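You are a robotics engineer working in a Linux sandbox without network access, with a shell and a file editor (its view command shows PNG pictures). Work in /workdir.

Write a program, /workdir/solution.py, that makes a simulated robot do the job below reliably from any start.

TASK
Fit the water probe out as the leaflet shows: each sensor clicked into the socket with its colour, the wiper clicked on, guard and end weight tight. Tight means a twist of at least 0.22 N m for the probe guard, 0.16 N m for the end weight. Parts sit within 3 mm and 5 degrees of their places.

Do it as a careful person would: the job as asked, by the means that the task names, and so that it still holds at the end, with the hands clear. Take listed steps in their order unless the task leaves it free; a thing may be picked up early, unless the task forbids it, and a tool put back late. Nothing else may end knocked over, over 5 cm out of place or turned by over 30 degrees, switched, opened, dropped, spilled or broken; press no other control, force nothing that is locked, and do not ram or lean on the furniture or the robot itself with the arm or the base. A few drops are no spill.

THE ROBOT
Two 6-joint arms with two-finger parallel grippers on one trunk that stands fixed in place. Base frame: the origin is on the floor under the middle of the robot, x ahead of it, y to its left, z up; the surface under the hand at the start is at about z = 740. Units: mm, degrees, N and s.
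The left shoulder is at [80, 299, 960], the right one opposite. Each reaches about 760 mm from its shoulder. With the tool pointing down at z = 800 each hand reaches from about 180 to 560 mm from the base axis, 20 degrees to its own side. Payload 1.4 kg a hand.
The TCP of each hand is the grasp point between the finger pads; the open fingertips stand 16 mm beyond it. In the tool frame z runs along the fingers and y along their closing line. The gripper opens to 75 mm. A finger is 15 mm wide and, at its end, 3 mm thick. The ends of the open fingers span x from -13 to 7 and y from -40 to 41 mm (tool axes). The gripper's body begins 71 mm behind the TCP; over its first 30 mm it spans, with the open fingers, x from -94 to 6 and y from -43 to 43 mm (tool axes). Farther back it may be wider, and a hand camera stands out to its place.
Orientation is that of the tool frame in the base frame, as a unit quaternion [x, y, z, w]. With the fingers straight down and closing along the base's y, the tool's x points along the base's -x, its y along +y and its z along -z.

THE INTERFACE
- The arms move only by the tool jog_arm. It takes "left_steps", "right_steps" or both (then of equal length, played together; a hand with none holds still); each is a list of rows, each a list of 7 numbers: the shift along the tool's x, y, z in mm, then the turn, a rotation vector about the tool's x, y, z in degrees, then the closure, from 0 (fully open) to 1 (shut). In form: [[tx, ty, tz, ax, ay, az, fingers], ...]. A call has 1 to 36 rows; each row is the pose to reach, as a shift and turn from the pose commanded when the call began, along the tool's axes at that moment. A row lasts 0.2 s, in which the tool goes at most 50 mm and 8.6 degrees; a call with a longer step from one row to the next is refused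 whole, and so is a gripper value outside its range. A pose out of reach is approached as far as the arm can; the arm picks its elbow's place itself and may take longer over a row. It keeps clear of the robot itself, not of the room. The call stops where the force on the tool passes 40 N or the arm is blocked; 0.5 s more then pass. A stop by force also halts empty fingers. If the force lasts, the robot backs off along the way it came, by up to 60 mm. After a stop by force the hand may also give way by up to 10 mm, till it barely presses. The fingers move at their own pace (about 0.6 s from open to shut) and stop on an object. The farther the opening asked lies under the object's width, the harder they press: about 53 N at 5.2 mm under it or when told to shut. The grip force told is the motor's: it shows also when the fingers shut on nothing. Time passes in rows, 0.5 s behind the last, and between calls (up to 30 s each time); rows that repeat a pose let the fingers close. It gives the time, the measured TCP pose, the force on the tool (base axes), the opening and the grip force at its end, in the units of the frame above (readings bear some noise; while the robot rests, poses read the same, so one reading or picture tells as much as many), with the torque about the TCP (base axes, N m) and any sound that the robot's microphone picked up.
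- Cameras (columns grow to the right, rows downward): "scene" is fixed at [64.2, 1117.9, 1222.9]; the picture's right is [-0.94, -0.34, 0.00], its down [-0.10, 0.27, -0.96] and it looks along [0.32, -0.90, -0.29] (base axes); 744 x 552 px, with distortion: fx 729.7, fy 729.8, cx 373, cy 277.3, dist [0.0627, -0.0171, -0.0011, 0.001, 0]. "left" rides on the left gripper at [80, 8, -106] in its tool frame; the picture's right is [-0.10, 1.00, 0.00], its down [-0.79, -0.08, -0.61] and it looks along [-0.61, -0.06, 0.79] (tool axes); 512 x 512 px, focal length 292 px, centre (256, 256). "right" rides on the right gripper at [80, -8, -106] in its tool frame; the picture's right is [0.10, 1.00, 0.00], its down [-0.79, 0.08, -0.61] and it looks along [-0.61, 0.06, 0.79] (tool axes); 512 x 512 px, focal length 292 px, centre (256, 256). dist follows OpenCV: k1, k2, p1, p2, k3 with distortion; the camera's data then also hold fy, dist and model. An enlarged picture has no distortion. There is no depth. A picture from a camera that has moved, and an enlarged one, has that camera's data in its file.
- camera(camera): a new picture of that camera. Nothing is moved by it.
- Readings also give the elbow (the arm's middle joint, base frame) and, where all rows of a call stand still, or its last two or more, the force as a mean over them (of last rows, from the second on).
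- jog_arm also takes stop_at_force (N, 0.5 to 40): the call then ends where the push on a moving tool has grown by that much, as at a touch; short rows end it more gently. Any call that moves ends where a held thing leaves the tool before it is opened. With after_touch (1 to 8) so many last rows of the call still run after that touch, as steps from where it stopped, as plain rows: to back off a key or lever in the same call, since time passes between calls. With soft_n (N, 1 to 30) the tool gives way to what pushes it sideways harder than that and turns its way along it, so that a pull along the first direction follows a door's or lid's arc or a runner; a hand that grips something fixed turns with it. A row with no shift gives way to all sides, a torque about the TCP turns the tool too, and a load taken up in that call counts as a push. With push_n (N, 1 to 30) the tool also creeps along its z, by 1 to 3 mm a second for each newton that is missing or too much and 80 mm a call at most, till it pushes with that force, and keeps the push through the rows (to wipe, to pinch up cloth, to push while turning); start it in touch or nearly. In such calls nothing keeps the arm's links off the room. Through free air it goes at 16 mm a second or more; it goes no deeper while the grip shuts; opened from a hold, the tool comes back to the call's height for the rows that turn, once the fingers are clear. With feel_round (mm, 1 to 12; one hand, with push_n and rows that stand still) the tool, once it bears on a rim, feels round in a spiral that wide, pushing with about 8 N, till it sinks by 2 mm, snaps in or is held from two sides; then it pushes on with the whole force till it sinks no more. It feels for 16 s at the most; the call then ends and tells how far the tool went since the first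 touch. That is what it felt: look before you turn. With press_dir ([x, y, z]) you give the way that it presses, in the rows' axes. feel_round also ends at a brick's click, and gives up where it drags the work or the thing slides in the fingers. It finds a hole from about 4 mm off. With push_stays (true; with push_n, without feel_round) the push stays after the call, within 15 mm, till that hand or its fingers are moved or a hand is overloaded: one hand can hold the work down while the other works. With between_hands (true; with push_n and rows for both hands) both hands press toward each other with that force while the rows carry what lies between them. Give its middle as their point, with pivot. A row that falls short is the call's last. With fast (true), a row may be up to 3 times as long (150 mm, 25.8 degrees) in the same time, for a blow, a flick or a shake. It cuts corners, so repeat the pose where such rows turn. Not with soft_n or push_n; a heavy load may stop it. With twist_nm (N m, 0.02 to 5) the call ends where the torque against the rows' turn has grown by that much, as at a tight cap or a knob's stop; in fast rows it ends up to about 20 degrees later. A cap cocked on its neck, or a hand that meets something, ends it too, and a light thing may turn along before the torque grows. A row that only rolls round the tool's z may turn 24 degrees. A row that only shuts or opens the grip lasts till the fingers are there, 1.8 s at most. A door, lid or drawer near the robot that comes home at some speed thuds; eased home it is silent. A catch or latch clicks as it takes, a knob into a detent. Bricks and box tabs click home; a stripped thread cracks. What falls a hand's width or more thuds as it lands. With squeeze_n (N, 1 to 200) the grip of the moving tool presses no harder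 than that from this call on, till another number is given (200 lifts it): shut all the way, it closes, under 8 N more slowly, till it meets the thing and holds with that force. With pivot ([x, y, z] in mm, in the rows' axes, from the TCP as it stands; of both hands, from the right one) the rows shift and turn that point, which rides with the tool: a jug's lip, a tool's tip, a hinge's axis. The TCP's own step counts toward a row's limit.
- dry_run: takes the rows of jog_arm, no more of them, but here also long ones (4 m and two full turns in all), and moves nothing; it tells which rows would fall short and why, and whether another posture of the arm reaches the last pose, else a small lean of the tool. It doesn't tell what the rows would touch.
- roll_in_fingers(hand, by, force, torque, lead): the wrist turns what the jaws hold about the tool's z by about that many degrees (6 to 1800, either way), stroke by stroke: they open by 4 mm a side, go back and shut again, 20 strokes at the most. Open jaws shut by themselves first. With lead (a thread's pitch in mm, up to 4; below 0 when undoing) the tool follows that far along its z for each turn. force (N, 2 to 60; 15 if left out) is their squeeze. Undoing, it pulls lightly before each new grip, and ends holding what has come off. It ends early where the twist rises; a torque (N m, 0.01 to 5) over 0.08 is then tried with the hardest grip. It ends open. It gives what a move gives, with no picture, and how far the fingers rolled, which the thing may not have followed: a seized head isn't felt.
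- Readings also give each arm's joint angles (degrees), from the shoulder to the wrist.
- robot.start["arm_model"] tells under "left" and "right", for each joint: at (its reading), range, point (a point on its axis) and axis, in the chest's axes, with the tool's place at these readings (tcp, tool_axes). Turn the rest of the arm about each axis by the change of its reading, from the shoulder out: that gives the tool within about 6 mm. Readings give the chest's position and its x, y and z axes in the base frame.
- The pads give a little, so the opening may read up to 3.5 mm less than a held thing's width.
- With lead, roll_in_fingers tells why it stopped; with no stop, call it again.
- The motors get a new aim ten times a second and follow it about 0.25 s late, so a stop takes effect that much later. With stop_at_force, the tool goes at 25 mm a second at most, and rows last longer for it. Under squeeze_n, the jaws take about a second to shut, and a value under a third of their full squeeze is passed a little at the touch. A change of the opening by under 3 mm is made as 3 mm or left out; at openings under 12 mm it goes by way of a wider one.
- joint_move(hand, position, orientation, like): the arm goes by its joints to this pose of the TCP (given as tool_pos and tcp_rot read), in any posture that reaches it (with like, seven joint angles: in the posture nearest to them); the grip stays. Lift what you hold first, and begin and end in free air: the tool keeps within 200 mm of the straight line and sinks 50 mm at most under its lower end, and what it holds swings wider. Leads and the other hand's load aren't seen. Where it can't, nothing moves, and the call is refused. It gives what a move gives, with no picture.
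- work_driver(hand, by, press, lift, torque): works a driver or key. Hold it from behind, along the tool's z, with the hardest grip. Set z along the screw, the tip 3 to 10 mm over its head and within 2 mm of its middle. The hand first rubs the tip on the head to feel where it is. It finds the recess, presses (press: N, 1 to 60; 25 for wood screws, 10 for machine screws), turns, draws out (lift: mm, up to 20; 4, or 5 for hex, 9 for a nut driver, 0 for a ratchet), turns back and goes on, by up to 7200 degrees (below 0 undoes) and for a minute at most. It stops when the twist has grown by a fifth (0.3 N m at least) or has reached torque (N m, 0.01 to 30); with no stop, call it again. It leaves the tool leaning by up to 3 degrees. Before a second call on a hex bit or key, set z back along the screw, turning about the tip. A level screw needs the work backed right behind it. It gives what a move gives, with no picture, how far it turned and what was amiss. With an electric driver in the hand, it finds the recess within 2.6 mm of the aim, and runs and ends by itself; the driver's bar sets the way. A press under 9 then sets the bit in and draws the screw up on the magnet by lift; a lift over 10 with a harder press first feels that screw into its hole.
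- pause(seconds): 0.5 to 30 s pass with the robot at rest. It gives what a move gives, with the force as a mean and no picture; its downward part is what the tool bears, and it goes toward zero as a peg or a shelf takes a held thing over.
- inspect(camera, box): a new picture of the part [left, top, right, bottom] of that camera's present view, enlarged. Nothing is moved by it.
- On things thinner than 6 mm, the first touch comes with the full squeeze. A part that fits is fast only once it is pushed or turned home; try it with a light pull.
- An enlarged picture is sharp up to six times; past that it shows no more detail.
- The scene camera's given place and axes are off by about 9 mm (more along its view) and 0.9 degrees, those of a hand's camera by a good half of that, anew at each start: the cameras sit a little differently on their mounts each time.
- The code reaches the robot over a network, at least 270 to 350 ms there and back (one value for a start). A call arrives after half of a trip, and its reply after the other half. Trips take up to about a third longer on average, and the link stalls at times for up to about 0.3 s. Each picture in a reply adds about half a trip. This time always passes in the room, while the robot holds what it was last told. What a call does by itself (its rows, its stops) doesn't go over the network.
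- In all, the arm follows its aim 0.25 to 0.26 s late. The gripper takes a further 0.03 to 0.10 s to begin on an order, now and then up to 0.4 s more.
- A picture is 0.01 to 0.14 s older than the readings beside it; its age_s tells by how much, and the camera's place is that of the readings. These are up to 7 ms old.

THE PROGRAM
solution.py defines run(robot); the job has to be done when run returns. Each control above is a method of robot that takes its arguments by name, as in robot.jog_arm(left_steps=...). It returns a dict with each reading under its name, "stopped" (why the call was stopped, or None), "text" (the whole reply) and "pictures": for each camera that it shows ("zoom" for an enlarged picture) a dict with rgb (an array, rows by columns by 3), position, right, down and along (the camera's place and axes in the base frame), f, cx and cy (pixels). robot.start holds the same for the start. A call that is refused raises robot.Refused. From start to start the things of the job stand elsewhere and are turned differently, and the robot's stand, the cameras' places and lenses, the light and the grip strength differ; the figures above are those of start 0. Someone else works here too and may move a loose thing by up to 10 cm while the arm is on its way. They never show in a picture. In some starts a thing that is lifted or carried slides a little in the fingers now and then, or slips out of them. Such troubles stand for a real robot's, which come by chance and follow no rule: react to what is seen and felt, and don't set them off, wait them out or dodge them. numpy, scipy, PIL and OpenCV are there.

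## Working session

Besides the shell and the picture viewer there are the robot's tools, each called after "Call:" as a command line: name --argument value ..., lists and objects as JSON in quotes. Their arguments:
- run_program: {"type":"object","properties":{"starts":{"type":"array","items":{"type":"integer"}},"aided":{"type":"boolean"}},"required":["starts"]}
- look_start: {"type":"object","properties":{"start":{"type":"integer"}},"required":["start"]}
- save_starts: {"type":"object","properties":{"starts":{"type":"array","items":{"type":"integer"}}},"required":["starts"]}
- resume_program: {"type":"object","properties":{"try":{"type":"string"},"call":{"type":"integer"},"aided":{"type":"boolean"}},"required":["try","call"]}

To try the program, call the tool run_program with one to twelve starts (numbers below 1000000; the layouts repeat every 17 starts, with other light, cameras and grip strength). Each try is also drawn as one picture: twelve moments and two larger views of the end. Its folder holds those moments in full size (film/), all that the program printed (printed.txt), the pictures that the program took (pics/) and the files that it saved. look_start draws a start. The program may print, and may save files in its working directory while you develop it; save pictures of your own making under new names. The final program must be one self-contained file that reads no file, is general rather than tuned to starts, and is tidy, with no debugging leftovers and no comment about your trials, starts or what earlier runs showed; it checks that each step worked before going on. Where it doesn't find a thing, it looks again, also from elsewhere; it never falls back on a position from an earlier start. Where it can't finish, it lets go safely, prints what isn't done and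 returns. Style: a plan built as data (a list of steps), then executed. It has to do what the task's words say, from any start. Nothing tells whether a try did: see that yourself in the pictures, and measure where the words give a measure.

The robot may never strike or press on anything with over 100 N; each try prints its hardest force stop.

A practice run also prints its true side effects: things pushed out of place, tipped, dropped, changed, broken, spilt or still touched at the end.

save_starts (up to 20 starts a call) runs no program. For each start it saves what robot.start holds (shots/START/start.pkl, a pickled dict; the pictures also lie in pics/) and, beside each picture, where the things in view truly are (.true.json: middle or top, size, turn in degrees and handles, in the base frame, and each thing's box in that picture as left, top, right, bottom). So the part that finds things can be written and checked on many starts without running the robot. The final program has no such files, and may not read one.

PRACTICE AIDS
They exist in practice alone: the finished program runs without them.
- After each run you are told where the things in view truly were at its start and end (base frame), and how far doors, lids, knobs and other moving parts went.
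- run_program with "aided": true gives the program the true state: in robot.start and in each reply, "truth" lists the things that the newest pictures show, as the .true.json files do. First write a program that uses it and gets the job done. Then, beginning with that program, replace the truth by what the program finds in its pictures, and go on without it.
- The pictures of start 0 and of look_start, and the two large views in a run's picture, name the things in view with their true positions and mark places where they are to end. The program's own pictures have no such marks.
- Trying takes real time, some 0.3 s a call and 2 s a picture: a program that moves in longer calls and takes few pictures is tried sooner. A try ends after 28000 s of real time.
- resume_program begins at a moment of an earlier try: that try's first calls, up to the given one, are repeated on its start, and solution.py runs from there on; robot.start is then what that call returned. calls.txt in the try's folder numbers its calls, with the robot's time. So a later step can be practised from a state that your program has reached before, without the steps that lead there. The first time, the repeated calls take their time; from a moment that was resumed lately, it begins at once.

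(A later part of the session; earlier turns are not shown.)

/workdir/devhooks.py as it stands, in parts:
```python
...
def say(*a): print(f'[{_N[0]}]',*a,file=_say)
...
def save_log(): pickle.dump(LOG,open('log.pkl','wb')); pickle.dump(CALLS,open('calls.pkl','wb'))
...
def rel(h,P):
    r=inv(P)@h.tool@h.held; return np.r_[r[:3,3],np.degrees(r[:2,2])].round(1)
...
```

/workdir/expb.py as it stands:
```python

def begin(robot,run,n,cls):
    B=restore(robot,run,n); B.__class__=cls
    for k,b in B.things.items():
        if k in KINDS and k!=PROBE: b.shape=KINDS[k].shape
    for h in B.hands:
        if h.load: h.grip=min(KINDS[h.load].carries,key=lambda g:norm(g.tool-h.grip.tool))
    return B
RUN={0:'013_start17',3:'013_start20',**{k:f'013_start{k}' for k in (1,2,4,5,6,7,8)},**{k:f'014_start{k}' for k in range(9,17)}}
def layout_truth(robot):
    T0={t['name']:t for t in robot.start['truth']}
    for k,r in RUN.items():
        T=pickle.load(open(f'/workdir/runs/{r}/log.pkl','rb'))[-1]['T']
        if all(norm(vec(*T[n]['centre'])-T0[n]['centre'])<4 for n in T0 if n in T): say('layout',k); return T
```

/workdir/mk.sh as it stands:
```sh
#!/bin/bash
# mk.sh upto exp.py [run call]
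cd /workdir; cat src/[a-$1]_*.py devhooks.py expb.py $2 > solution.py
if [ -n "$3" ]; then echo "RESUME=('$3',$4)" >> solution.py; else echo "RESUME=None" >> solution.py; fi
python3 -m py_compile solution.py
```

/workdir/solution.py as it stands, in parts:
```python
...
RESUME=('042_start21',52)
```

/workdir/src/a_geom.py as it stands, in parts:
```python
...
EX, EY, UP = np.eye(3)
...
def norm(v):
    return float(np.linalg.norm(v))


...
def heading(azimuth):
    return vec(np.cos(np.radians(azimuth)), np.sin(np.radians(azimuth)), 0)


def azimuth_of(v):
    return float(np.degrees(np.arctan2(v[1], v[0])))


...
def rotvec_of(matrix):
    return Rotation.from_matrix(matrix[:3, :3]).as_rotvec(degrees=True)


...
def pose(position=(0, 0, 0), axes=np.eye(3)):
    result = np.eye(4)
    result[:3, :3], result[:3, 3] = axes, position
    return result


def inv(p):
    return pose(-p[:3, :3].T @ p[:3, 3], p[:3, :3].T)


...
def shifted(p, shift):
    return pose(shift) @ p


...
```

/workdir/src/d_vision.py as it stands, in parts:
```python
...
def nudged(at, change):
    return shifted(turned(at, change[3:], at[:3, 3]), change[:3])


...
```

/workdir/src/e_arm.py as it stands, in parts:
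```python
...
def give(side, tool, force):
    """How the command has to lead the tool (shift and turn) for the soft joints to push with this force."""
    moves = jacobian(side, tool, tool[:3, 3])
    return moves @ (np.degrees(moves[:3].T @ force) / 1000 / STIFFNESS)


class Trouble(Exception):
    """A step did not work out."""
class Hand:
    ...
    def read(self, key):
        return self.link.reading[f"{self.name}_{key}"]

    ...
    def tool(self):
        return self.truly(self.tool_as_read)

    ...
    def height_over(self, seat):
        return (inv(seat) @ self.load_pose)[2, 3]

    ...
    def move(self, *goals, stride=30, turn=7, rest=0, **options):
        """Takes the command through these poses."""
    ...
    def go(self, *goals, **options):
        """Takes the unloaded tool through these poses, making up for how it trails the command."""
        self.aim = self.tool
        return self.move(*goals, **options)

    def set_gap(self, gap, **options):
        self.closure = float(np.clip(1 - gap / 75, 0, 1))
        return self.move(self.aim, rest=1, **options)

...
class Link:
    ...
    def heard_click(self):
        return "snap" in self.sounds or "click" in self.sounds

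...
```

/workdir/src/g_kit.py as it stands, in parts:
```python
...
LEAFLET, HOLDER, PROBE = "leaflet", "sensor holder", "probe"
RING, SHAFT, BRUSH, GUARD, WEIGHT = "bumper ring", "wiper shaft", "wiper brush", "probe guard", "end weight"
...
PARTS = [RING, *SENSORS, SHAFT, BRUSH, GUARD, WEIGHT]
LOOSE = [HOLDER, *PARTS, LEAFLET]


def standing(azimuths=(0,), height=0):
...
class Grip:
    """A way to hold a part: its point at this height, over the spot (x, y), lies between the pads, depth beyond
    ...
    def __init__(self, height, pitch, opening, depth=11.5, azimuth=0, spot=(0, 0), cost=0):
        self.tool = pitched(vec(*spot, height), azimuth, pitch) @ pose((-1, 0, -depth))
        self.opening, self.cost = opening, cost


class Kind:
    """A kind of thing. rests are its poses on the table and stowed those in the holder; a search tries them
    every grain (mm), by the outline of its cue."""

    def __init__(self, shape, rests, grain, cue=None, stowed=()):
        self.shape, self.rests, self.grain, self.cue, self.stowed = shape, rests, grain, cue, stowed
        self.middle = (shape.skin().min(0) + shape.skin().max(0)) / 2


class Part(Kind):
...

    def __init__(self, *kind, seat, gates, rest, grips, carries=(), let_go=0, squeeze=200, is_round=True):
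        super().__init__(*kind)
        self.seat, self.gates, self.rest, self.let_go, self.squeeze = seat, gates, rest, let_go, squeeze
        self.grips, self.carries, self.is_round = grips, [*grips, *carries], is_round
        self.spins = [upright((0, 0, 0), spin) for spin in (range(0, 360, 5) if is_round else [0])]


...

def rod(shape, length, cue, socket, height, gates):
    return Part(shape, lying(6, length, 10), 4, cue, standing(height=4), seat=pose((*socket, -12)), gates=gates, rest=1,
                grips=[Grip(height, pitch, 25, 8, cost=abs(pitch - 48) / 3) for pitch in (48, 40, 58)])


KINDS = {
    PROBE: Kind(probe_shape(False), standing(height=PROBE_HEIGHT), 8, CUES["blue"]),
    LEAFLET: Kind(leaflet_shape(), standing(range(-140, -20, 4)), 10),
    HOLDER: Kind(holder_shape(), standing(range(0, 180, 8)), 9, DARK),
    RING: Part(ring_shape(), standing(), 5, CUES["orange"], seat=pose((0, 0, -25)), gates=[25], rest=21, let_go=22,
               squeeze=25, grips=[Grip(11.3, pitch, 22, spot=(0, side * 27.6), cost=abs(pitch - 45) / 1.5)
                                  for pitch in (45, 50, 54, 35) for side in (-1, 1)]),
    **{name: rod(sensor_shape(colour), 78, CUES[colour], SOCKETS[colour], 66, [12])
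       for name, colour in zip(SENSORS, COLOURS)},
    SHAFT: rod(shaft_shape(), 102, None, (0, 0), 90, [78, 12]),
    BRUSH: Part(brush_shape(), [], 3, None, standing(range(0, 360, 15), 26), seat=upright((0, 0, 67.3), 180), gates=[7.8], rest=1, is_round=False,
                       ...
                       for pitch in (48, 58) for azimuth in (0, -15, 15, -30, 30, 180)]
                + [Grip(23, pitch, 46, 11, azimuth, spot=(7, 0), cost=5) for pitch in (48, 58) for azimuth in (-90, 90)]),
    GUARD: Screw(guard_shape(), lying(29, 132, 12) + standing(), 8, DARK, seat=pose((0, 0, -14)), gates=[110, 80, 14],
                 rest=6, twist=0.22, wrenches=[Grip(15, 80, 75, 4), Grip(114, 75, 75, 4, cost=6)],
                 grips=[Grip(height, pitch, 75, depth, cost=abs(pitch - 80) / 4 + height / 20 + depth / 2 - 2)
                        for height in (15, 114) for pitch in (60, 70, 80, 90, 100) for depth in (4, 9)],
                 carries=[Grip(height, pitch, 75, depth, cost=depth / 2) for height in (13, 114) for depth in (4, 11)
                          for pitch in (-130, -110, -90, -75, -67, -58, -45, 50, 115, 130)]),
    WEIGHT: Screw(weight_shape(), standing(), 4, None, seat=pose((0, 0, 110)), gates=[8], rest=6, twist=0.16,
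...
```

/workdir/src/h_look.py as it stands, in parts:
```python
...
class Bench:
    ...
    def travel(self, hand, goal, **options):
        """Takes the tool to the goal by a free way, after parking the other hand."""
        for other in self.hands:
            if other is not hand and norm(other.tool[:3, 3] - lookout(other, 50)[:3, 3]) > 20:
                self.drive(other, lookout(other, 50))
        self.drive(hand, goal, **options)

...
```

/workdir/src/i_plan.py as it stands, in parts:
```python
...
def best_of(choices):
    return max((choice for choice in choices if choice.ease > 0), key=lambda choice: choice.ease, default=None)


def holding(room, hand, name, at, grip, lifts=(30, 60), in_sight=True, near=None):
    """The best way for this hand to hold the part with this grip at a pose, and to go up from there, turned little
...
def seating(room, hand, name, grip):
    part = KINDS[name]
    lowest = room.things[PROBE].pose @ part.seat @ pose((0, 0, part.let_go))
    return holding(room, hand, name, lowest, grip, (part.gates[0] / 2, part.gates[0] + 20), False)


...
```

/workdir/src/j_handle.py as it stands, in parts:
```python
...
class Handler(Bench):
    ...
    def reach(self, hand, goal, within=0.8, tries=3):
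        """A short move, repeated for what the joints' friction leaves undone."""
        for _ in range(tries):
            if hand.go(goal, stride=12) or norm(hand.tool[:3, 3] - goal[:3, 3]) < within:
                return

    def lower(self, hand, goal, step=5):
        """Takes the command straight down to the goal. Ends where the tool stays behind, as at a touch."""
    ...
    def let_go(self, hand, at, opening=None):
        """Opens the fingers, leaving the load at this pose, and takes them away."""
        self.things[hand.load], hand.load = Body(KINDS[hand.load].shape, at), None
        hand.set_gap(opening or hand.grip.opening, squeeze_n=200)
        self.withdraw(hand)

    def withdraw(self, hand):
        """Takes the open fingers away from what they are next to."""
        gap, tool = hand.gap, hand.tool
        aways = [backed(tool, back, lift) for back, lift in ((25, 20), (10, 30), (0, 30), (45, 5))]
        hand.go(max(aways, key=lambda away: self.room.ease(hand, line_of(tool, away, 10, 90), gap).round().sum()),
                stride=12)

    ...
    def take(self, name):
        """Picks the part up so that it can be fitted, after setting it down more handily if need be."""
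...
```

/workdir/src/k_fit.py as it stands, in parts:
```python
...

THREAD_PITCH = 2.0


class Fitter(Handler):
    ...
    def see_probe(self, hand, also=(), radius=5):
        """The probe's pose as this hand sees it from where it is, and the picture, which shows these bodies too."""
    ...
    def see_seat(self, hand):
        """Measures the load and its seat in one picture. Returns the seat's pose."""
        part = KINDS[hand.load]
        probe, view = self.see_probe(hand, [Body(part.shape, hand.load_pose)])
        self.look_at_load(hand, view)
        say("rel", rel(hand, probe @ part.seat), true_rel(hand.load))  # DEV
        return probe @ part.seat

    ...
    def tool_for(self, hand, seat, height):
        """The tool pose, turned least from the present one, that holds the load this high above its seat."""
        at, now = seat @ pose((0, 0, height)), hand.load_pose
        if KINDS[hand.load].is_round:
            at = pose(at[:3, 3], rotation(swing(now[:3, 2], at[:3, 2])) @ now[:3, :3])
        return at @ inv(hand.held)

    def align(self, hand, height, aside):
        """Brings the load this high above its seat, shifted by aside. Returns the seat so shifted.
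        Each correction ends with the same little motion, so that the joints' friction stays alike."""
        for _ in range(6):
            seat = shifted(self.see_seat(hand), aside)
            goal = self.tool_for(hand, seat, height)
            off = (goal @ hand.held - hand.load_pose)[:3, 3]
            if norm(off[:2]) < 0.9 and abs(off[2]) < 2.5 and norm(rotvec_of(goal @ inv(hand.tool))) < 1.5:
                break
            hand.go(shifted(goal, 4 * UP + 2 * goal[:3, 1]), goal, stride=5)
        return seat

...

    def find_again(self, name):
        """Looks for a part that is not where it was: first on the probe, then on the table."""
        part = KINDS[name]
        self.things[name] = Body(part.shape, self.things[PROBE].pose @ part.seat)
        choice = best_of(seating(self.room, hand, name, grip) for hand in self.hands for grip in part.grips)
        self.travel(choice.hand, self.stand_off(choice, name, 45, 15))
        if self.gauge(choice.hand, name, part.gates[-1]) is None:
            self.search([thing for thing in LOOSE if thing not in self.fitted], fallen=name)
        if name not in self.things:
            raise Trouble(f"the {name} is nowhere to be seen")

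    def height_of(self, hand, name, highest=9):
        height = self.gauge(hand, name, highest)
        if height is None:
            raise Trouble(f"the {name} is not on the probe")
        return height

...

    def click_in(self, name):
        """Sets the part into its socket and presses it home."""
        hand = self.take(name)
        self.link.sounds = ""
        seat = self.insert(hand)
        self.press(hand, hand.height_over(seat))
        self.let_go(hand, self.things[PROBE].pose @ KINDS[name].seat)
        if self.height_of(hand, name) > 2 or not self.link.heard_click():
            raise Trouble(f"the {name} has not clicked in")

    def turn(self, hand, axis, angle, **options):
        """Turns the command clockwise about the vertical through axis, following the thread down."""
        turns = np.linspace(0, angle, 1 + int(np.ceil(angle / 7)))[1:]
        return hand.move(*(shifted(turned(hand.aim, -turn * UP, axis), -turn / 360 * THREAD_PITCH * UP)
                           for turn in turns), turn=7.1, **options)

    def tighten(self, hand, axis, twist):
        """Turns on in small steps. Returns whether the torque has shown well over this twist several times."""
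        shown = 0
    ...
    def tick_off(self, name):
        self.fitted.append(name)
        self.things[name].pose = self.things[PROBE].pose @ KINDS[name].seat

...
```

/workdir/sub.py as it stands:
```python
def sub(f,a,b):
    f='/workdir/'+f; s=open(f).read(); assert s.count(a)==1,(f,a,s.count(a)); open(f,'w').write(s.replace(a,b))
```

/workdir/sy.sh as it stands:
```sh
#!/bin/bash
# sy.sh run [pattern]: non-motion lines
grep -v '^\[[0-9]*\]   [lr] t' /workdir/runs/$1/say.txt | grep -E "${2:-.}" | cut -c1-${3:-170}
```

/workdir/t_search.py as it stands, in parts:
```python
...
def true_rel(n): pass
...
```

```bash
cd /workdir && ./sy.sh 042_start21 'STEP|choice|lowered|TROUBLE|rel|probe probe' 150 | sed -n '/STEP probe guard/,/STEP end/p' | grep -v gauge | awk '{ if ($2=="probe") {s=$5} else print $0, s }' | cut -c1-110 | awk 'NR<46 || (NR>95 && NR<135)'
```

```text
[357] STEP probe guard 71 492.9 
[357] choice probe guard right 4 18 False 
[371] rel [ -1.1   0.6 126.5   0.7   0.2] ('T', 558, 59, 961, -136, 1) 0.71
[373] rel [ -0.1   2.2 114.8   0.4  -0.4] ('T', 559, 60, 950, -136, 1) 0.76
[375] rel [  0.1   0.3 113.1   0.    0. ] ('T', 560, 60, 949, -136, 0) 0.76
[379] lowered 110 98.0 [ 1.4  1.1 -0.2] ('T', 561, 59, 933, -136, 0) 0.76
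[382] rel [-0.6 -0.9 83.6  0.1 -0.4] ('T', 561, 60, 919, -136, 0) 0.81
[384] rel [-0.3 -1.7 85.2 -0.2 -0.1] ('T', 562, 60, 921, -136, 0) 0.8
[386] rel [ 1.   1.5 84.6 -0.  -0.1] ('T', 559, 61, 920, -136, 0) 0.9
[388] rel [ 1.5  1.1 84.  -0.1 -0.1] ('T', 559, 61, 919, -136, 0) 0.9
[390] rel [-0.3  0.1 82.6 -0.2  0.4] ('T', 559, 60, 918, -136, 1) 0.82
[393] lowered 80 69.7 [0.2 0.6 0.7] ('T', 560, 59, 905, -136, 1) 0.82
[399] rel [ 0.7 -1.8 18.1 -0.2  1. ] ('T', 562, 60, 853, -136, 1) 0.62
[401] rel [-0.2 -0.4 17.9  0.1 -0.1] ('T', 561, 60, 853, -136, 1) 0.71
[403] lowered 14 12.5 [-9.2 -7.3  6.9] ('T', 561, 60, 849, -136, 0) 0.71
[404] rel [ 0.9  0.  13.5 -0.2  0.5] ('T', 561, 60, 849, -136, 0) 0.67
[406] rel [ 0.4  0.7 14.7  0.2 -0.1] ('T', 561, 60, 849, -136, 1) 0.58
[408] rel [ 0.7 -1.5 21.3 -0.  -0.3] ('T', 561, 60, 856, -136, 1) 0.7
[410] rel [-1.2  1.6 17.4  0.2 -0.3] ('T', 560, 59, 852, -136, 1) 0.62
[412] rel [-1.6  1.2 18.4 -0.1 -0.1] ('T', 561, 59, 854, -136, 0) 0.66
[414] rel [ 1.1 -1.6 18.7 -0.1  0.2] ('T', 562, 60, 854, -136, 0) 0.62
[416] rel [-1.2  0.4 17.3 -0.2 -0. ] ('T', 562, 60, 853, -136, 0) 0.67
[420] lowered 14 10.6 [-22.8 -16.8  12.5] ('T', 562, 62, 848, -136, 1) 0.67
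[421] rel [ 1.5 -0.3 13.2  0.8 -0.7] ('T', 562, 62, 848, -136, 1) 0.67
[423] rel [ 0.7  0.9 16.2  1.2 -1.3] ('T', 562, 62, 851, -136, 2) 0.58
[425] rel [-1.   0.7 18.2  0.3 -0.1] ('T', 561, 61, 854, -136, 1) 0.62
[427] rel [-0.1 -0.7 19.7  0.2 -0. ] ('T', 562, 61, 855, -136, 0) 0.64
[429] rel [ 1.6 -2.4 20.1 -0.1  0.8] ('T', 563, 61, 855, -136, 0) 0.62
[431] rel [-0.5 -1.3 19.  -0.3 -0.3] ('T', 563, 60, 854, -136, 0) 0.66
[433] rel [ 0.6 -2.9 18.6  0.3 -0.1] ('T', 564, 60, 854, -137, 0) 0.59
[435] lowered 14 17.9 [-9.6 -8.1  4.4] ('T', 564, 60, 853, -137, 0) 0.59
[436] rel [-0.8 -1.8 17.2  0.2 -0.2] ('T', 564, 60, 853, -137, 0) 0.62
[438] rel [-1.  -1.7 16.9  0.1 -0.2] ('T', 564, 60, 853, -137, 0) 0.62
[440] rel [ 1.8  0.9 13.8  0.8 -1. ] ('T', 561, 62, 848, -136, 2) 0.66
[442] rel [-0.7  5.1 17.2  0.1 -0.5] ('T', 558, 60, 852, -136, 1) 0.62
[444] rel [-2.3  0.2 17.3 -0.1 -0.4] ('T', 563, 59, 853, -134, 1) 0.59
[446] rel [ 2.5 -2.4 19.3 -0.7  0.1] ('T', 562, 61, 854, -134, 0) 0.6
[448] rel [-3.   4.3 16.1  0.2 -0.2] ('T', 558, 59, 852, -134, 0) 0.6
[451] lowered 14 13.1 [-9.6 -6.7  6.6] ('T', 561, 61, 850, -133, 1) 0.6
[452] rel [ 1.9 -1.  14.8 -0.4  1. ] ('T', 561, 61, 850, -133, 1) 0.65
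[453] TROUBLE the probe guard does not go in ('T', 561, 61, 850, -133, 0) 0.65
[453] STEP probe guard 88 613.8 0.65
[455] rel [ -0.8   3.  126.8   1.7  -2.1] ('T', 559, 61, 960, -133, 3) 0.9
[457] rel [  1.    1.5 118.    0.3  -0.4] ('T', 560, 61, 954, -133, 0) 0.78
[459] rel [ -0.2   0.7 114.5  -0.4   0. ] ('T', 560, 60, 950, -133, 0) 0.77
```

```bash
cd /workdir && cat > exp23.py <<'EOF'

def run(robot):
    B=begin(robot,*RESUME,Fitter)
    try:
        name='red sensor'; part=KINDS[name]
        hand=B.take(name)
        choice=seating(B.room,hand,name,hand.grip)
        seat=B.things[PROBE].pose@part.seat
        spin=inv(seat)@choice.tool@inv(hand.grip.tool)
        B.travel(hand,seat@pose((0,0,32))@spin@hand.grip.tool)
        a0=azimuth_of(hand.tool[:3,2])
        for r,az in ((3,0),(3,180),(2.5,90),(2.5,270),(3,45),(3,225),(4,0),(4,180)):
            B.align(hand,16,r*heading(a0+az)); start=hand.tool
            B.lower(hand,B.tool_for(hand,B.things[PROBE].pose@part.seat,4)*np.array([[1,1,1,0],[1,1,1,0],[1,1,1,1],[1,1,1,1]])+start*np.array([[0,0,0,1],[0,0,0,1],[0,0,0,0],[0,0,0,0]]))
            s=B.see_seat(hand); say('RES before',r,az,rel(hand,s),hand.force,true_rel(name))
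            z0=hand.tool[2,3]; c=shifted(hand.aim,UP*(z0-4-hand.aim[2,3]))
            for rad in (2.5,4,5.5,7):
                hand.move(*[shifted(c,rad*heading(45*k)) for k in range(9)],c)
                s=B.see_seat(hand); say('RES   ring',rad,round(hand.tool[2,3]-z0,1),rel(hand,s),hand.force,true_rel(name))
                if hand.height_over(s)<8: break
            hand.go(shifted(hand.tool,(18-hand.height_over(s))*UP),stride=5)
    except Exception: say(traceback.format_exc()[-900:])
    save_log()
EOF
./mk.sh l exp23.py 042_start21 52
```

```text
(no output)
```

Call:
resume_program --try "042_start21" --call 52 --aided true

```text
start 21: the program ran to its end; ended at 316 s after 168 calls; force stops 0; side effects: wj conductivity is still touched; picture: runs/044_start21/film.png
truly, at the start (base frame, mm): bumper ring middle [523.0, -282.0, 745.0], turned 63.0 degrees; green oxygen sensor middle [500.0, 262.0, 783.0], turned -103.0 degrees; blue acidity sensor middle [492.0, 227.0, 783.0], turned -103.0 degrees; yellow turbidity sensor middle [484.0, 192.0, 783.0], turned -103.0 degrees; red conductivity sensor middle [476.0, 157.0, 783.0], turned -103.0 degrees; wiper shaft middle [468.0, 122.0, 795.0], turned -103.0 degrees; wiper brush middle [457.0, 76.0, 780.0], turned -103.0 degrees; probe guard middle [540.0, -150.0, 769.0], turned 82.0 degrees; end weight middle [657.0, -3.0, 750.0], turned 26.0 degrees; silicone bung middle [520.0, 615.0, 753.0], turned -90.0 degrees; sensor holder middle [479.0, 170.0, 765.0], turned -103.0 degrees; funnel lid middle [585.0, 555.0, 753.0], turned -90.0 degrees
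truly, at the end (base frame, mm): bumper ring middle [523.0, -282.0, 745.0], turned 63.0 degrees; yellow turbidity sensor middle [484.0, 192.0, 783.0], turned -103.0 degrees; red conductivity sensor middle [544.0, 49.0, 893.0], turned -104.0 degrees; wiper shaft middle [468.0, 122.0, 795.0], turned -103.0 degrees; wiper brush middle [457.0, 76.0, 780.0], turned -103.0 degrees; probe guard middle [540.0, -150.0, 769.0], turned 82.0 degrees; end weight middle [657.0, -3.0, 750.0], turned 26.0 degrees; sensor holder middle [479.0, 170.0, 765.0], turned -103.0 degrees; probe leaflet middle [856.0, 98.0, 873.0], turned -87.0 degrees
```

```bash
cd /workdir && grep -E 'RES|REFUSED|Trace|Error' runs/044_start21/say.txt | cut -c1-160
```

```text
[76] RES before 3 0 [-1.5 -2.2 11.1  0.1  0. ] [-4.6  2.2 10.2] ('T', 550, 47, 850, -108, 0)
[78] RES   ring 2.5 -0.4 [-0.8 -1.9 10.6 -0.8 -0.7] [-1.4  1.4 12. ] ('T', 550, 47, 849, -108, 1)
[80] RES   ring 4 -0.1 [-0.7 -2.  10.5 -0.9 -0.8] [-0.5  0.5  9.2] ('T', 550, 47, 849, -108, 1)
[82] RES   ring 5.5 -0.7 [-0.4 -1.3 10.  -1.  -1.4] [ 0.1  1.2 10.6] ('T', 550, 47, 848, -108, 2)
[84] RES   ring 7 -7.6 [-0.2 -0.2  0.9 -1.1 -2.1] [ 4.3 -2.6  0.8] ('T', 549, 47, 839, -107, 2)
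[100] RES before 3 180 [-0.3 -0.2  6.   0.3  0.5] [ 3.1 -0.9  1.7] ('T', 548, 48, 844, -107, 1)
[102] RES   ring 2.5 -3.2 [-0.3 -0.2  2.5  0.4  0.3] [ 6.3 -2.7  0.4] ('T', 548, 48, 841, -107, 1)
[114] RES before 2.5 90 [-1.  -8.1 11.6  0.9  1.7] [ 1.8 -0.7  5. ] ('T', 555, 48, 850, -107, 2)
[116] RES   ring 2.5 0.6 [-1.1 -7.3 11.6  0.6  1.4] [ 4.8 -3.4  2.2] ('T', 554, 48, 850, -107, 2)
[118] RES   ring 4 0.4 [-1.7 -7.5 11.5  0.7  1.4] [ 2.8 -2.   2.7] ('T', 554, 47, 850, -107, 2)
[120] RES   ring 5.5 0.6 [-1.3 -6.9 11.5  0.8  1.1] [ 4.9 -3.   2.6] ('T', 554, 48, 850, -107, 2)
[122] RES   ring 7 -6.2 [-0.  -0.3  3.8  0.4 -0.6] [ 5.8 -4.3  0.9] ('T', 548, 49, 842, -107, 0)
[133] RES before 2.5 270 [-4.5 -2.  11.5  0.5  0.7] [ 0.1 -1.   4.3] ('T', 549, 44, 850, -106, 1)
[135] RES   ring 2.5 0.7 [-5.1 -1.9 11.5  0.3  0.9] [ 4.3 -2.7  2.3] ('T', 549, 43, 850, -106, 1)
[137] RES   ring 4 0.9 [-5.9 -3.1 11.5  0.6  0.8] [ 4.7 -3.1  1.7] ('T', 550, 43, 850, -106, 1)
[139] RES   ring 5.5 -1.1 [-1.  -0.7  9.8 -0.6  0.1] [ 2.1 -1.2  4.1] ('T', 548, 47, 848, -105, 1)
[141] RES   ring 7 -1.4 [-0.4 -0.4  9.2 -0.6  0. ] [ 3.5 -1.6  1.6] ('T', 548, 47, 848, -105, 1)
[151] RES before 3 45 [-2.3 -8.7 11.6  1.   1.5] [ 3.9 -2.9  5.9] ('T', 555, 47, 850, -105, 2)
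[153] RES   ring 2.5 0.7 [-1.4 -6.9 11.6  0.7  1.3] [ 3.6 -1.5  2.2] ('T', 554, 47, 850, -105, 2)
[155] RES   ring 4 0.9 [-3.2 -8.  11.6  0.8  1.6] [ 3.4 -2.   1.3] ('T', 554, 46, 850, -105, 2)
[157] RES   ring 5.5 0.6 [-3.3 -9.2 11.6  0.9  1.6] [ 4.4 -3.1  2.8] ('T', 556, 46, 850, -105, 2)
[159] RES   ring 7 0.9 [-3.7 -9.9 11.6  1.1  1.8] [ 6.4 -3.8  1. ] ('T', 556, 46, 850, -105, 2)
[175] RES before 3 225 [-3.9 -0.8 11.5  0.5  0.9] [ 0.5 -0.3  3.1] ('T', 548, 45, 850, -105, 1)
[177] RES   ring 2.5 0.5 [-5.6 -3.  11.5  0.7  1.2] [ 3.8 -3.   2. ] ('T', 550, 43, 850, -105, 2)
[179] RES   ring 4 1.2 [-6.4 -2.9 11.5  0.8  1.2] [ 7.9 -4.3  1.6] ('T', 549, 43, 850, -105, 2)
[181] RES   ring 5.5 0.6 [-8.8 -4.6 11.5  0.9  1.8] [ 6.8 -4.3  1.1] ('T', 551, 40, 850, -105, 2)
[183] RES   ring 7 -1.4 [-1.1 -1.1 10.  -0.3  0.8] [ 2.1 -0.6  5.4] ('T', 548, 47, 848, -104, 1)
[192] RES before 4 0 [-5.4 -8.8 11.5  0.8  1.1] [-4.4  1.6  4.6] ('T', 555, 44, 850, -104, 2)
[194] RES   ring 2.5 0.9 [ -6.9 -10.   11.5   0.7   1. ] [ 4.  -2.9  1.3] ('T', 557, 42, 850, -104, 1)
[196] RES   ring 4 1.0 [-7.5 -8.5 11.5  0.8  1. ] [ 4.6 -2.9  2.7] ('T', 555, 42, 850, -104, 2)
[198] RES   ring 5.5 0.8 [ -7.5 -10.2  11.5   1.    0.9] [ 4.  -2.7  1.2] ('T', 557, 42, 850, -104, 2)
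[200] RES   ring 7 1.2 [-9.2 -9.3 11.5  1.2  1.1] [ 5.2 -3.1  1. ] ('T', 556, 40, 850, -104, 2)
[217] RES before 4 180 [-0.3 -0.3  6.7  0.3  0.9] [ 1.3 -0.4  0.8] ('T', 547, 48, 845, -104, 1)
[219] RES   ring 2.5 -4.4 [-0.2 -0.4  2.   0.   0.9] [ 4.6 -2.2 -0.4] ('T', 547, 48, 840, -103, 1)
```

```bash
cd /workdir && cp -r src src_bak6 && cat sub.py && python3 - <<'EOF'
from sub import sub
import re
s=open('src/k_fit.py').read()
a=s.index('    def align(self'); b=s.index('    def find_again')
s=s[:a]+'''    def align(self, hand, height):
        """Brings the load this high above its seat. Returns the seat.
        Each correction ends with the same little motion, so that the joints' friction stays alike."""
        for _ in range(6):
            seat = self.see_seat(hand)
            goal = self.tool_for(hand, seat, height)
            off = (goal @ hand.held - hand.load_pose)[:3, 3]
            if norm(off[:2]) < 0.9 and abs(off[2]) < 2.5 and norm(rotvec_of(goal @ inv(hand.tool))) < 1.5:
                break
            hand.go(shifted(goal, 4 * UP + 2 * goal[:3, 1]), goal, stride=5)
        return seat

    def circle(self, hand, about, radius):
        """Bears down lightly and goes round this tool pose, so that the load drops into what it has just missed."""
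        bearing = nudged(about, give(hand.side, about, -5 * UP))
        hand.move(*(shifted(bearing, radius * heading(azimuth)) for azimuth in range(0, 420, 30)), bearing)

    def enter(self, hand, seat, gate, below):
        """Lets the load down through one of its gates, and on to below if nothing holds it up."""
        inside = max(gate - 2, (gate + KINDS[hand.load].rest) / 2)
        for radius in (0, 2, 3.5, 5, 6.5):
            if radius:
                self.circle(hand, self.tool_for(hand, seat, gate - 2), radius)
            self.lower(hand, self.tool_for(hand, seat, max(below, gate - 12)), step=4)
            say("lowered", gate, radius, round(hand.height_over(seat), 1), hand.force, true_rel(hand.load))  # DEV
            if hand.height_over(seat) < gate - 6 or hand.height_over(self.see_seat(hand)) < inside:
                if below < gate - 12:
                    self.lower(hand, self.tool_for(hand, seat, below), step=12)
                return
        raise Trouble(f"the {hand.load} does not go in")

    def insert(self, hand):
        """Takes the load over its seat and down through its gates, till it rests. Returns the seat."""
        name, part = hand.load, KINDS[hand.load]
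        choice = seating(self.room, hand, name, hand.grip)
        if choice.ease <= 0:
            raise Trouble(f"the {name} cannot be brought to its place")
        seat = self.things[PROBE].pose @ part.seat
        self.travel(hand, shifted(choice.tool, (part.gates[0] + 20 - part.let_go) * UP))
        for gate, below in zip(part.gates, [gate + 4 for gate in part.gates[1:]] + [part.rest - 1.5]):
            if gate > part.blind:
                seat = self.align(hand, gate + 4)
            self.enter(hand, seat, gate, below)
        return seat

    def press(self, hand, travel, steer=0.0):
        """Pushes straight down, harder and harder, till it clicks or the tool has gone too far; then takes the
        push back. steer is the share of the tool's sideways drift that each step makes up for."""
        line, eased = hand.tool, hand.aim
        for force in range(4, HARDEST_PUSH + 1, 4):
            if self.link.heard_click():
                break
            drift = (hand.tool - line)[:3, 3] * (1, 1, 0)
            stopped = hand.move(shifted(nudged(hand.aim, give(hand.side, line, -4 * UP)), -steer * drift), stride=2, turn=1)
            gone = (hand.tool - line)[:3, 3]
            say("press", force, gone, hand.force, self.link.heard_click())  # DEV
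            if stopped or norm(gone[:2]) > 7 or -gone[2] > travel + 0.25 * force + 6:
                break
        hand.move(shifted(eased, UP * min(line[2, 3] - travel - eased[2, 3], 0)), stride=4)

    def push_home(self, name):
        """Presses on a part that sits loose in its seat from above, with the shut fingers."""
        choice = best_of(holding(self.room, hand, name, self.things[name].pose, push, in_sight=False)
                         for hand in self.hands for push in KINDS[name].pushes)
        if choice is None:
            raise Trouble(f"there is no room to press on the {name}")
        hand, on_probe = choice.hand, inv(self.things[PROBE].pose) @ choice.tool
        hand.closure = 1 - choice.grip.opening / 75
        self.travel(hand, shifted(choice.tool, 20 * UP))
        for lift in (8, 0):
            probe, _ = self.see_probe(hand, [self.things[name]])
            self.reach(hand, shifted(probe @ on_probe, lift * UP))
        hand.set_gap(0)
        say("pusher", hand.name, hand.gap, KINDS[name].pushes.index(choice.grip))  # DEV
        self.press(hand, CLEAR, steer=0.6)
        hand.set_gap(choice.grip.opening)
        self.withdraw(hand)
        return hand

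'''+s[b:]
s=s.replace('THREAD_PITCH = 2.0\n','THREAD_PITCH = 2.0\nHARDEST_PUSH = 44\n')
old=s[s.index('    def click_in'):s.index('    def turn(')]
new='''    def click_in(self, name):
        """Sets the part into its socket and presses it home: in the fingers, and from above if it slides in them."""
        hand = self.take(name)
        self.link.sounds = ""
        seat = self.insert(hand)
        self.press(hand, hand.height_over(seat))
        if not self.link.heard_click() and hand.height_over(self.see_seat(hand)) > 4:
            raise Trouble(f"the {name} is stuck on its way in")
        self.let_go(hand, self.things[PROBE].pose @ KINDS[name].seat)
        for _ in range(3):
            height = self.height_of(hand, name)
            if height < 2 and self.link.heard_click():
                return
            if height < 4 and not self.link.heard_click():
                hand = self.push_home(name)
        raise Trouble(f"the {name} has not clicked in")

'''
s=s.replace(old,new)
open('src/k_fit.py','w').write(s)

sub('src/g_kit.py','''class Kind:''','''def pushes(top, opening=0):
    """Ways to hold the fingertips' lowest edge just clear over a part's axis at this height."""
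    return [Grip(top + CLEAR + 5 / np.sin(np.radians(pitch)), pitch, opening, 15 - 5 / np.tan(np.radians(pitch)))
            for pitch in (42, 50, 58)]


class Kind:''')
sub('src/g_kit.py','''LOOSE = [HOLDER, *PARTS, LEAFLET]
''','''LOOSE = [HOLDER, *PARTS, LEAFLET]
CLEAR = 2.5
''')
sub('src/g_kit.py','''    def __init__(self, *kind, seat, gates, rest, grips, carries=(), let_go=0, squeeze=200, is_round=True):
        super().__init__(*kind)
        self.seat, self.gates, self.rest, self.let_go, self.squeeze = seat, gates, rest, let_go, squeeze
        self.grips, self.carries, self.is_round = grips, [*grips, *carries], is_round
''','''    def __init__(self, *kind, seat, gates, rest, grips, carries=(), pushes=(), let_go=0, blind=0, squeeze=200,
                 is_round=True):
        super().__init__(*kind)
        self.seat, self.gates, self.rest, self.let_go, self.blind = seat, gates, rest, let_go, blind
        self.grips, self.carries, self.pushes = grips, [*grips, *carries], pushes
        self.squeeze, self.is_round = squeeze, is_round
''')
sub('src/g_kit.py','''def rod(shape, length, cue, socket, height, gates):''','''def rod(shape, length, cue, socket, height, gates, from_above):''')
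sub('src/g_kit.py','''for pitch in (48, 40, 58)])
''','''for pitch in (48, 40, 58)], pushes=from_above)
''')
sub('src/g_kit.py','''SOCKETS[colour], 66, [12])''','''SOCKETS[colour], 66, [12], pushes(78))''')
sub('src/g_kit.py','''90, [78, 12]),''','''90, [78, 12], pushes(94, 18)),''')
sub('src/g_kit.py','''                 rest=6, twist=0.22,''','''                 rest=6, blind=40, twist=0.22,''')
sub('src/g_kit.py','''                 grips=[Grip(height, pitch, 75, depth, cost=abs(pitch - 80) / 4 + height / 20 + depth / 2 - 2)
                        for height in (15, 114) for pitch in (60, 70, 80, 90, 100) for depth in (4, 9)],''','''                 grips=[Grip(15, pitch, 75, depth, cost=abs(pitch - 80) / 4 + depth / 2 - 2)
                        for pitch in (60, 70, 80, 90, 100) for depth in (4, 9)],''')
sub('src/g_kit.py','''for pitch in (-130, -110, -90, -75, -67, -58, -45, 50, 115, 130)]),''','''for pitch in (-130, -110, -90, -75, -67, -58, -45, 50, 70, 90, 110, 130)]),''')
EOF
cat > exp24.py <<'EOF'

def run(robot):
    B=begin(robot,*RESUME,Fitter)
    for name in ('green sensor','yellow sensor','red sensor','blue sensor',SHAFT):
      try:
        say('STEP',name)
        hand=B.take(name); B.link.sounds=''
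        seat=B.insert(hand)
        B.let_go(hand,B.things[PROBE].pose@KINDS[name].seat)
        B.height_of(hand,name)
        if not B.link.heard_click():
            hand=B.push_home(name)
            B.height_of(hand,name)
        B.tick_off(name)
      except Exception: say(traceback.format_exc()[-900:]); break
    save_log()
EOF
grep -m1 CHECKPOINT runs/042_start19/say.txt
```

```text
def sub(f,a,b):
    f='/workdir/'+f; s=open(f).read(); assert s.count(a)==1,(f,a,s.count(a)); open(f,'w').write(s.replace(a,b))
[46] CHECKPOINT 46 bumper ring
```

```bash
cd /workdir && python3 - <<'EOF'
from sub import sub
sub('src/g_kit.py','''def pushes(top, opening=0):
    """Ways to hold the fingertips' lowest edge just clear over a part's axis at this height."""
    return [Grip(top + CLEAR + 5 / np.sin(np.radians(pitch)), pitch, opening, 15 - 5 / np.tan(np.radians(pitch)))
            for pitch in (42, 50, 58)]''','''def pushes(top, opening=0, azimuths=(0,)):
    """Ways to hold the fingertips' lowest edge just clear over a part's axis at this height."""
    return [Grip(top + CLEAR + 5 / np.sin(np.radians(pitch)), pitch, opening, 15 - 5 / np.tan(np.radians(pitch)), azimuth)
            for pitch in (42, 50, 58) for azimuth in azimuths]''')
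sub('src/g_kit.py','''for pitch in (48, 58) for azimuth in (-90, 90)]),''','''for pitch in (48, 58) for azimuth in (-90, 90)],
                pushes=pushes(28, 0, range(0, 360, 10))),''')
EOF
./mk.sh l exp24.py 042_start19 46
```

```text
(no output)
```

Call:
resume_program --try "042_start19" --call 46 --aided true

```text
start 19: the program ran to its end; ended at 450 s after 242 calls; force stops 0; side effects: none; picture: runs/045_start19/film.png
truly, at the start (base frame, mm): bumper ring middle [405.0, -367.0, 745.0], turned 98.0 degrees; green oxygen sensor middle [593.0, 307.0, 783.0], turned -117.0 degrees; blue acidity sensor middle [577.0, 274.0, 783.0], turned -117.0 degrees; yellow turbidity sensor middle [561.0, 242.0, 783.0], turned -117.0 degrees; red conductivity sensor middle [545.0, 210.0, 783.0], turned -117.0 degrees; wiper shaft middle [529.0, 178.0, 795.0], turned -117.0 degrees; wiper brush middle [508.0, 136.0, 780.0], turned -117.0 degrees; probe guard middle [535.0, -234.0, 769.0], turned -64.0 degrees; end weight middle [439.0, -75.0, 750.0], turned -114.0 degrees; silicone bung middle [520.0, 565.0, 753.0], turned -90.0 degrees; funnel lid middle [585.0, 505.0, 753.0], turned -90.0 degrees; filter funnel middle [590.0, 625.0, 779.0], turned -90.0 degrees
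truly, at the end (base frame, mm): bumper ring middle [405.0, -367.0, 745.0], turned 98.0 degrees; green oxygen sensor middle [572.0, -2.0, 878.0], turned -148.0 degrees; blue acidity sensor middle [548.0, 21.0, 877.0], turned -115.0 degrees; yellow turbidity sensor middle [572.0, 21.0, 877.0], turned 180.0 degrees; red conductivity sensor middle [548.0, -2.0, 878.0], turned -115.0 degrees; wiper shaft middle [560.0, 10.0, 890.0], turned -135.0 degrees; wiper brush middle [508.0, 136.0, 780.0], turned -117.0 degrees; probe guard middle [535.0, -234.0, 769.0], turned -64.0 degrees; end weight middle [439.0, -75.0, 750.0], turned -114.0 degrees; sensor holder middle [551.0, 223.0, 765.0], turned -117.0 degrees; probe leaflet middle [800.0, 20.0, 873.0], turned -76.0 degrees
```

```bash
cd /workdir && ./sy.sh 045_start19 'STEP|choice|lowered|press|push|TROUBLE|gauge|Trace|Error|File' 150
```

```text
[46] STEP green sensor
[46] choice green sensor left 0 32 False
[66] lowered 12 0 0.4 [ 1.5 -2.1  0.9] ('T', 572, -2, 840, -146, 0)
[70] gauge green sensor 0.99 [-0.23 -0.61  0.94] [ 0.04 -0.15  0.03] ('T', 572, -2, 839, -146, 0)
[80] pusher left 0.0 2
[81] press 4 [-1.3  -0.1  -1.61] [-3.6  1.7  1.6] False
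[82] press 8 [-0.01 -0.8  -2.82] [ 0.5 -0.2  4.9] False
[83] press 12 [ 1.98 -1.8  -4.73] [-0.8  0.5  9.9] False
[84] press 16 [ 2.39 -1.59 -7.24] [-2.9  2.2 10.7] False
[85] press 20 [  2.4   -1.2  -11.45] [ 0.6 -0.5  9.5] False
[86] press 24 [  3.1   -1.5  -14.36] [ 2.6 -1.6 14.4] False
[87] press 28 [  3.7   -1.7  -18.78] [ 1.  -1.1 17.2] False
[91] gauge green sensor 0.99 [-0.35 -0.61  0.67] [-0.17  0.03  0.03] ('T', 572, -2, 839, -148, 0)
[91] STEP yellow sensor
[91] choice yellow sensor left 0 25 False
[113] lowered 12 0 3.0 [-4.   2.8 -0.9] ('T', 572, 21, 842, -180, 0)
[117] gauge yellow sensor 0.95 [-0.49 -0.21  0.88] [-0.08  0.09  0.03] ('T', 572, 21, 839, -180, 0)
[126] pusher left 0.0 2
[127] press 4 [ 0.8  -0.2  -1.41] [-3.2  2.3  1.5] False
[128] press 8 [ 1.5   0.09 -2.81] [-4.4  3.9  4.8] False
[129] press 12 [ 1.1  -1.11 -4.02] [-3.8  1.4  6.5] False
[130] press 16 [ 3.   -0.6  -6.33] [ 3.8 -2.3 10. ] False
[131] press 20 [ 4.1  -1.6  -9.95] [ 4.5 -2.3 10. ] True
[135] gauge yellow sensor 0.97 [-0.01 -0.03 -0.16] [ 0.   -0.03  0.01] ('T', 572, 21, 838, 180, 0)
[135] STEP red sensor
[135] choice red sensor left 0 29 False
[161] lowered 12 0 1.6 [-5.1  3.   3.6] ('T', 549, -3, 839, -122, 2)
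[165] gauge red sensor 0.99 [0.08 0.22 1.37] [-0.28  0.29 -0.02] ('T', 548, -2, 839, -122, 0)
[174] pusher left 0.0 2
[175] press 4 [-0.5   0.81 -2.01] [-2.9  2.5  2.4] False
[176] press 8 [ 0.8  -0.3  -3.22] [0.  1.6 5.5] False
[177] press 12 [ 1.9  -0.1  -4.53] [-2.2  1.1  6.3] False
[178] press 16 [ 2.09 -2.2  -6.74] [ 4.1 -1.2 10.7] False
[179] press 20 [  1.29  -1.8  -10.56] [ 0.2 -0.3 11.8] False
[180] press 24 [  3.89  -2.4  -12.37] [ 0.   0.1 15.4] False
[181] press 28 [  3.39  -2.8  -16.08] [-0.5 -0.5 17.3] False
[185] gauge red sensor 1.0 [-0.03  0.18  1.27] [-0.22  0.1   0.02] ('T', 548, -2, 839, -117, 0)
[185] STEP blue sensor
[185] choice blue sensor left 0 16 False
[209] lowered 12 0 1.5 [-0.8  0.2  4.9] ('T', 549, 21, 839, -115, 1)
[213] gauge blue sensor 0.97 [0.15 0.12 1.14] [-0.2   0.23 -0.  ] ('T', 548, 21, 839, -116, 0)
[221] pusher left 0.0 2
[222] press 4 [ 0.49 -0.2  -2.42] [ 0.1 -0.6  2.9] False
[223] press 8 [ 1.29 -0.6  -3.73] [ 2.7 -2.3  4.7] False
[224] press 12 [ 1.39 -1.9  -5.24] [0.4 0.4 8.9] False
[225] press 16 [ 2.01 -0.3  -7.64] [-0.8 -0.6 11.1] False
[226] press 20 [ 3.09 -2.8  -9.36] [-1.   0.4 12.8] False
[227] press 24 [  3.9   -2.2  -13.48] [ 2.  -1.6 13.7] True
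[231] gauge blue sensor 0.97 [0.48 0.33 0.34] [-0.15  0.29 -0.07] ('T', 548, 21, 838, -115, 0)
[231] STEP wiper shaft
[231] choice wiper shaft left 0 22 False
[254] lowered 78 0 65.7 [ 5.  -3.6  1.9] ('T', 559, 10, 905, -132, 1)
[267] lowered 12 0 0.7 [ 4.1 -2.5  3.1] ('T', 561, 10, 839, -132, 0)
[271] gauge wiper shaft 0.94 [-0.32  0.08  0.96] [ 0.19  0.1  -0.12] ('T', 560, 10, 839, -130, 0)
[277] pusher left 4.6 2
[278] press 4 [ 0.2 -0.  -1.1] [-1.7  1.2  1.6] False
[279] press 8 [ 0.9  -0.7  -2.31] [ 2.4 -0.6  6.7] False
[280] press 12 [ 2.09 -1.41 -4.02] [-0.4  1.   9.2] False
[281] press 16 [ 1.7  -0.71 -6.43] [ 0.1  1.1 13. ] False
[282] press 20 [ 2.41  0.49 -8.03] [-2.6  1.2 16.4] False
[283] press 24 [  1.01   0.19 -12.75] [-5.7  4.1 19.6] False
[284] press 28 [  0.41   0.89 -18.99] [-9.6  7.2 24.2] False
[288] gauge wiper shaft 0.89 [-0.16  0.08  1.58] [ 0.14  0.3  -0.13] ('T', 560, 10, 839, -135, 0)
```

```bash
cd /workdir && sed -n '/^\[77\]/,/^\[89\]/p' runs/045_start19/say.txt | grep -v press | cut -c1-170; echo; sed -n '/^\[276\]/,/^\[286\]/p' runs/045_start19/say.txt | grep -v press | cut -c1-170; echo; sed -n '/^\[298\]/,/^\[306\]/p' runs/042_start19/say.txt | grep -v press | cut -c1-170
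```

```text
[77]   l t133.3 [560.69   2.22 933.89] n1 err [-1.18  0.85  1.34] [ 0.17 -0.01 -0.05] F[5.0, -2.9, -0.1] T[0.02, 0.04, -0.01] gap 0.0/40.2  
[78]   l t134.4 [561.88   0.92 931.47] n1 err [ 0.01 -0.45 -1.08] [0.25 0.13 0.11] F[-3.9, 2.2, -0.2] T[0.05, 0.01, -0.04] gap 0.0/39.6  
[79]   l t135.5 [562.29   1.22 931.98] n1 err [ 0.42 -0.15 -0.57] [-0.13 -0.3   0.11] F[2.8, -1.4, -0.1] T[0.07, 0.01, -0.01] gap 0.0/39.8  
[80]   l t136.7 [562.49   1.92 932.18] n2 err [ 0.62  0.56 -0.37] [-0.13 -0.3   0.11] F[0.9, -0.5, -2.1] T[0.0, -0.02, -0.02] gap 0.0/40.3  
[80] pusher left 0.0 2
[81]   l t139.0 [561.19   1.82 930.57] n7 err [ 5.58 -3.24  9.85] [-1.34 -2.01  0.1 ] F[-3.6, 1.7, 1.6] T[-0.02, -0.05, -0.06] gap 0.0/40.2  
[82]   l t141.2 [562.49   1.12 929.37] n7 err [12.36 -7.69 20.47] [-2.87 -4.54  0.06] F[0.5, -0.2, 4.9] T[-0.02, -0.01, 0.01] gap 0.0/39.9  
[83]   l t143.7 [564.48   0.13 927.45] n8 err [ 20.61 -12.86  30.38] [-4.26 -6.94  0.09] F[-0.8, 0.5, 9.9] T[-0.01, -0.04, 0.04] gap 0.0/39.9  
[84]   l t146.2 [564.88   0.33 924.94] n8 err [ 28.47 -17.44  39.69] [-5.73 -9.22  0.06] F[-2.9, 2.2, 10.7] T[-0.1, -0.18, -0.01] gap 0.0/40.4  
[85]   l t148.6 [564.89   0.72 920.73] n8 err [ 36.17 -21.69  47.31] [ -6.61 -11.44  -0.13] F[0.6, -0.5, 9.5] T[-0.05, -0.12, 0.04] gap 0.0/40.3  
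[86]   l t151.0 [565.59   0.42 917.82] n8 err [ 44.58 -26.41  56.22] [ -8.22 -14.05  -0.05] F[2.6, -1.6, 14.4] T[0.0, -0.03, 0.01] gap 0.0/40.4  
[87]   l t153.5 [566.19   0.22 913.4 ] n8 err [ 53.3  -31.21  63.63] [ -9.52 -16.1   -0.03] F[1.0, -1.1, 17.2] T[0.0, -0.06, 0.03] gap 0.0/40.5  
[88]   l t159.3 [563.09   0.12 931.28] n25 err [ 1.22 -1.24  1.6 ] [-0.46 -0.44 -0.34] F[-1.5, 1.4, -1.6] T[-0.03, -0.03, 0.0] gap 0.0/40.6  
[89]   l t160.6 [563.19   0.12 931.38] n2 err [ 1.31 -1.24  1.7 ] [-0.46 -0.44 -0.34] F[-1.8, 2.3, -0.7] T[-0.04, -0.05, -0.04] gap 0.0/39.9  

[276]   l t422.4 [549.18  14.12 949.43] n1 err [0.24 0.65 0.35] [-0.28 -0.01  0.29] F[5.8, -3.0, 0.1] T[0.08, 0.07, -0.11] gap 18.4/0.1  
[277]   l t423.8 [548.68  13.22 948.83] n2 err [-0.26 -0.25 -0.25] [-0.3   0.1   0.12] F[-2.0, 2.2, 0.1] T[0.0, -0.04, 0.0] gap 4.6/52.2  
[277] pusher left 4.6 2
[278]   l t426.1 [548.88  13.22 947.73] n7 err [ 6.11 -3.88 10.3 ] [-1.58 -2.33  0.2 ] F[-1.7, 1.2, 1.6] T[-0.05, -0.12, -0.04] gap 4.6/52.1  
[279]   l t428.4 [549.58  12.52 946.52] n7 err [13.1  -8.2  20.75] [-2.93 -4.63  0.22] F[2.4, -0.6, 6.7] T[0.01, 0.02, -0.04] gap 4.6/51.8  
[280]   l t430.8 [550.78  11.81 944.81] n8 err [ 21.01 -12.94  30.69] [-4.23 -7.12  0.26] F[-0.4, 1.0, 9.2] T[-0.01, -0.05, -0.03] gap 4.6/51.8  
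[281]   l t433.2 [550.38  12.51 942.4 ] n8 err [ 28.05 -16.71  39.94] [-5.48 -9.29  0.43] F[0.1, 1.1, 13.0] T[-0.07, -0.12, -0.06] gap 4.6/51.5  
[282]   l t435.7 [551.1   13.71 940.8 ] n8 err [ 35.96 -19.55  50.  ] [ -6.92 -11.94   0.45] F[-2.6, 1.2, 16.4] T[-0.08, -0.12, 0.05] gap 4.6/52.0  
[283]   l t438.2 [549.69  13.41 936.08] n8 err [ 42.17 -23.18  56.94] [ -7.83 -13.41   0.56] F[-5.7, 4.1, 19.6] T[-0.19, -0.2, -0.01] gap 4.6/52.0  
[284]   l t440.4 [549.09  14.11 929.84] n7 err [ 48.35 -25.98  62.36] [ -8.6  -14.92   0.97] F[-9.6, 7.2, 24.2] T[-0.3, -0.26, -0.02] gap 4.6/52.1  
[285]   l t446.3 [550.68  12.51 948.03] n25 err [ 1.74 -0.96  1.69] [-0.53 -0.74  0.4 ] F[-0.4, 0.1, 0.1] T[0.0, 0.01, -0.04] gap 4.6/51.8  
[286]   l t447.8 [549.88  12.71 947.33] n2 err [ 0.94 -0.76  1.  ] [-0.5  -0.64  0.39] F[2.3, -1.7, 0.2] T[-0.01, -0.05, 0.01] gap 17.7/0.0  

[298]   l t452.1 [556.49  10.82 936.07] n1 err [ 0.13 -0.34  1.26] [-0.04 -0.15 -0.01] F[2.0, -1.2, 2.3] T[0.12, 0.16, 0.01] gap 10.4/52.1  
[299]   l t454.1 [557.5   10.82 935.17] n6 err [ 7.17 -3.87  9.79] [-1.23 -2.61 -0.19] F[3.3, -2.1, 5.4] T[0.11, 0.19, 0.01] gap 10.4/52.2  
[300]   l t456.2 [557.8   10.22 933.77] n6 err [13.5  -7.98 17.81] [-2.39 -4.59 -0.2 ] F[-2.8, 1.7, 8.0] T[0.08, 0.18, -0.01] gap 10.4/52.3  
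[301]   l t458.3 [558.79  10.22 932.25] n6 err [ 20.53 -11.49  25.72] [-3.36 -6.25 -0.17] F[-4.7, 2.3, 10.3] T[-0.09, -0.09, 0.03] gap 10.4/51.8  
[302]   l t460.4 [558.2   10.42 930.85] n6 err [ 25.97 -14.81  33.74] [-4.56 -8.22 -0.06] F[-0.8, 1.8, 16.7] T[-0.04, 0.03, -0.05] gap 10.4/52.1  
[303]   l t462.4 [557.49  10.63 928.33] n6 err [ 31.29 -18.12  40.65] [-5.28 -9.52 -0.08] F[-4.8, 3.5, 20.1] T[-0.11, -0.03, -0.08] gap 10.4/51.9  
[304]   l t464.5 [555.59  11.43 921.71] n6 err [ 35.42 -20.84  43.45] [ -6.04 -10.56   0.23] F[-5.3, 3.5, 23.4] T[-0.2, -0.06, 0.0] gap 10.4/52.1  
[305]   l t468.9 [559.49   9.93 936.26] n18 err [ 3.12 -1.24  1.46] [-0.5  -0.51 -0.02] F[2.2, -1.5, 0.6] T[-0.01, 0.03, -0.03] gap 10.4/52.4  
[306]   l t470.4 [557.8   10.22 934.77] n2 err [ 1.43 -0.95 -0.04] [-0.1  -0.61  0.16] F[4.2, -2.2, 0.3] T[-0.04, -0.01, 0.0] gap 25.5/0.1 {'squeeze_n': 200} 
```

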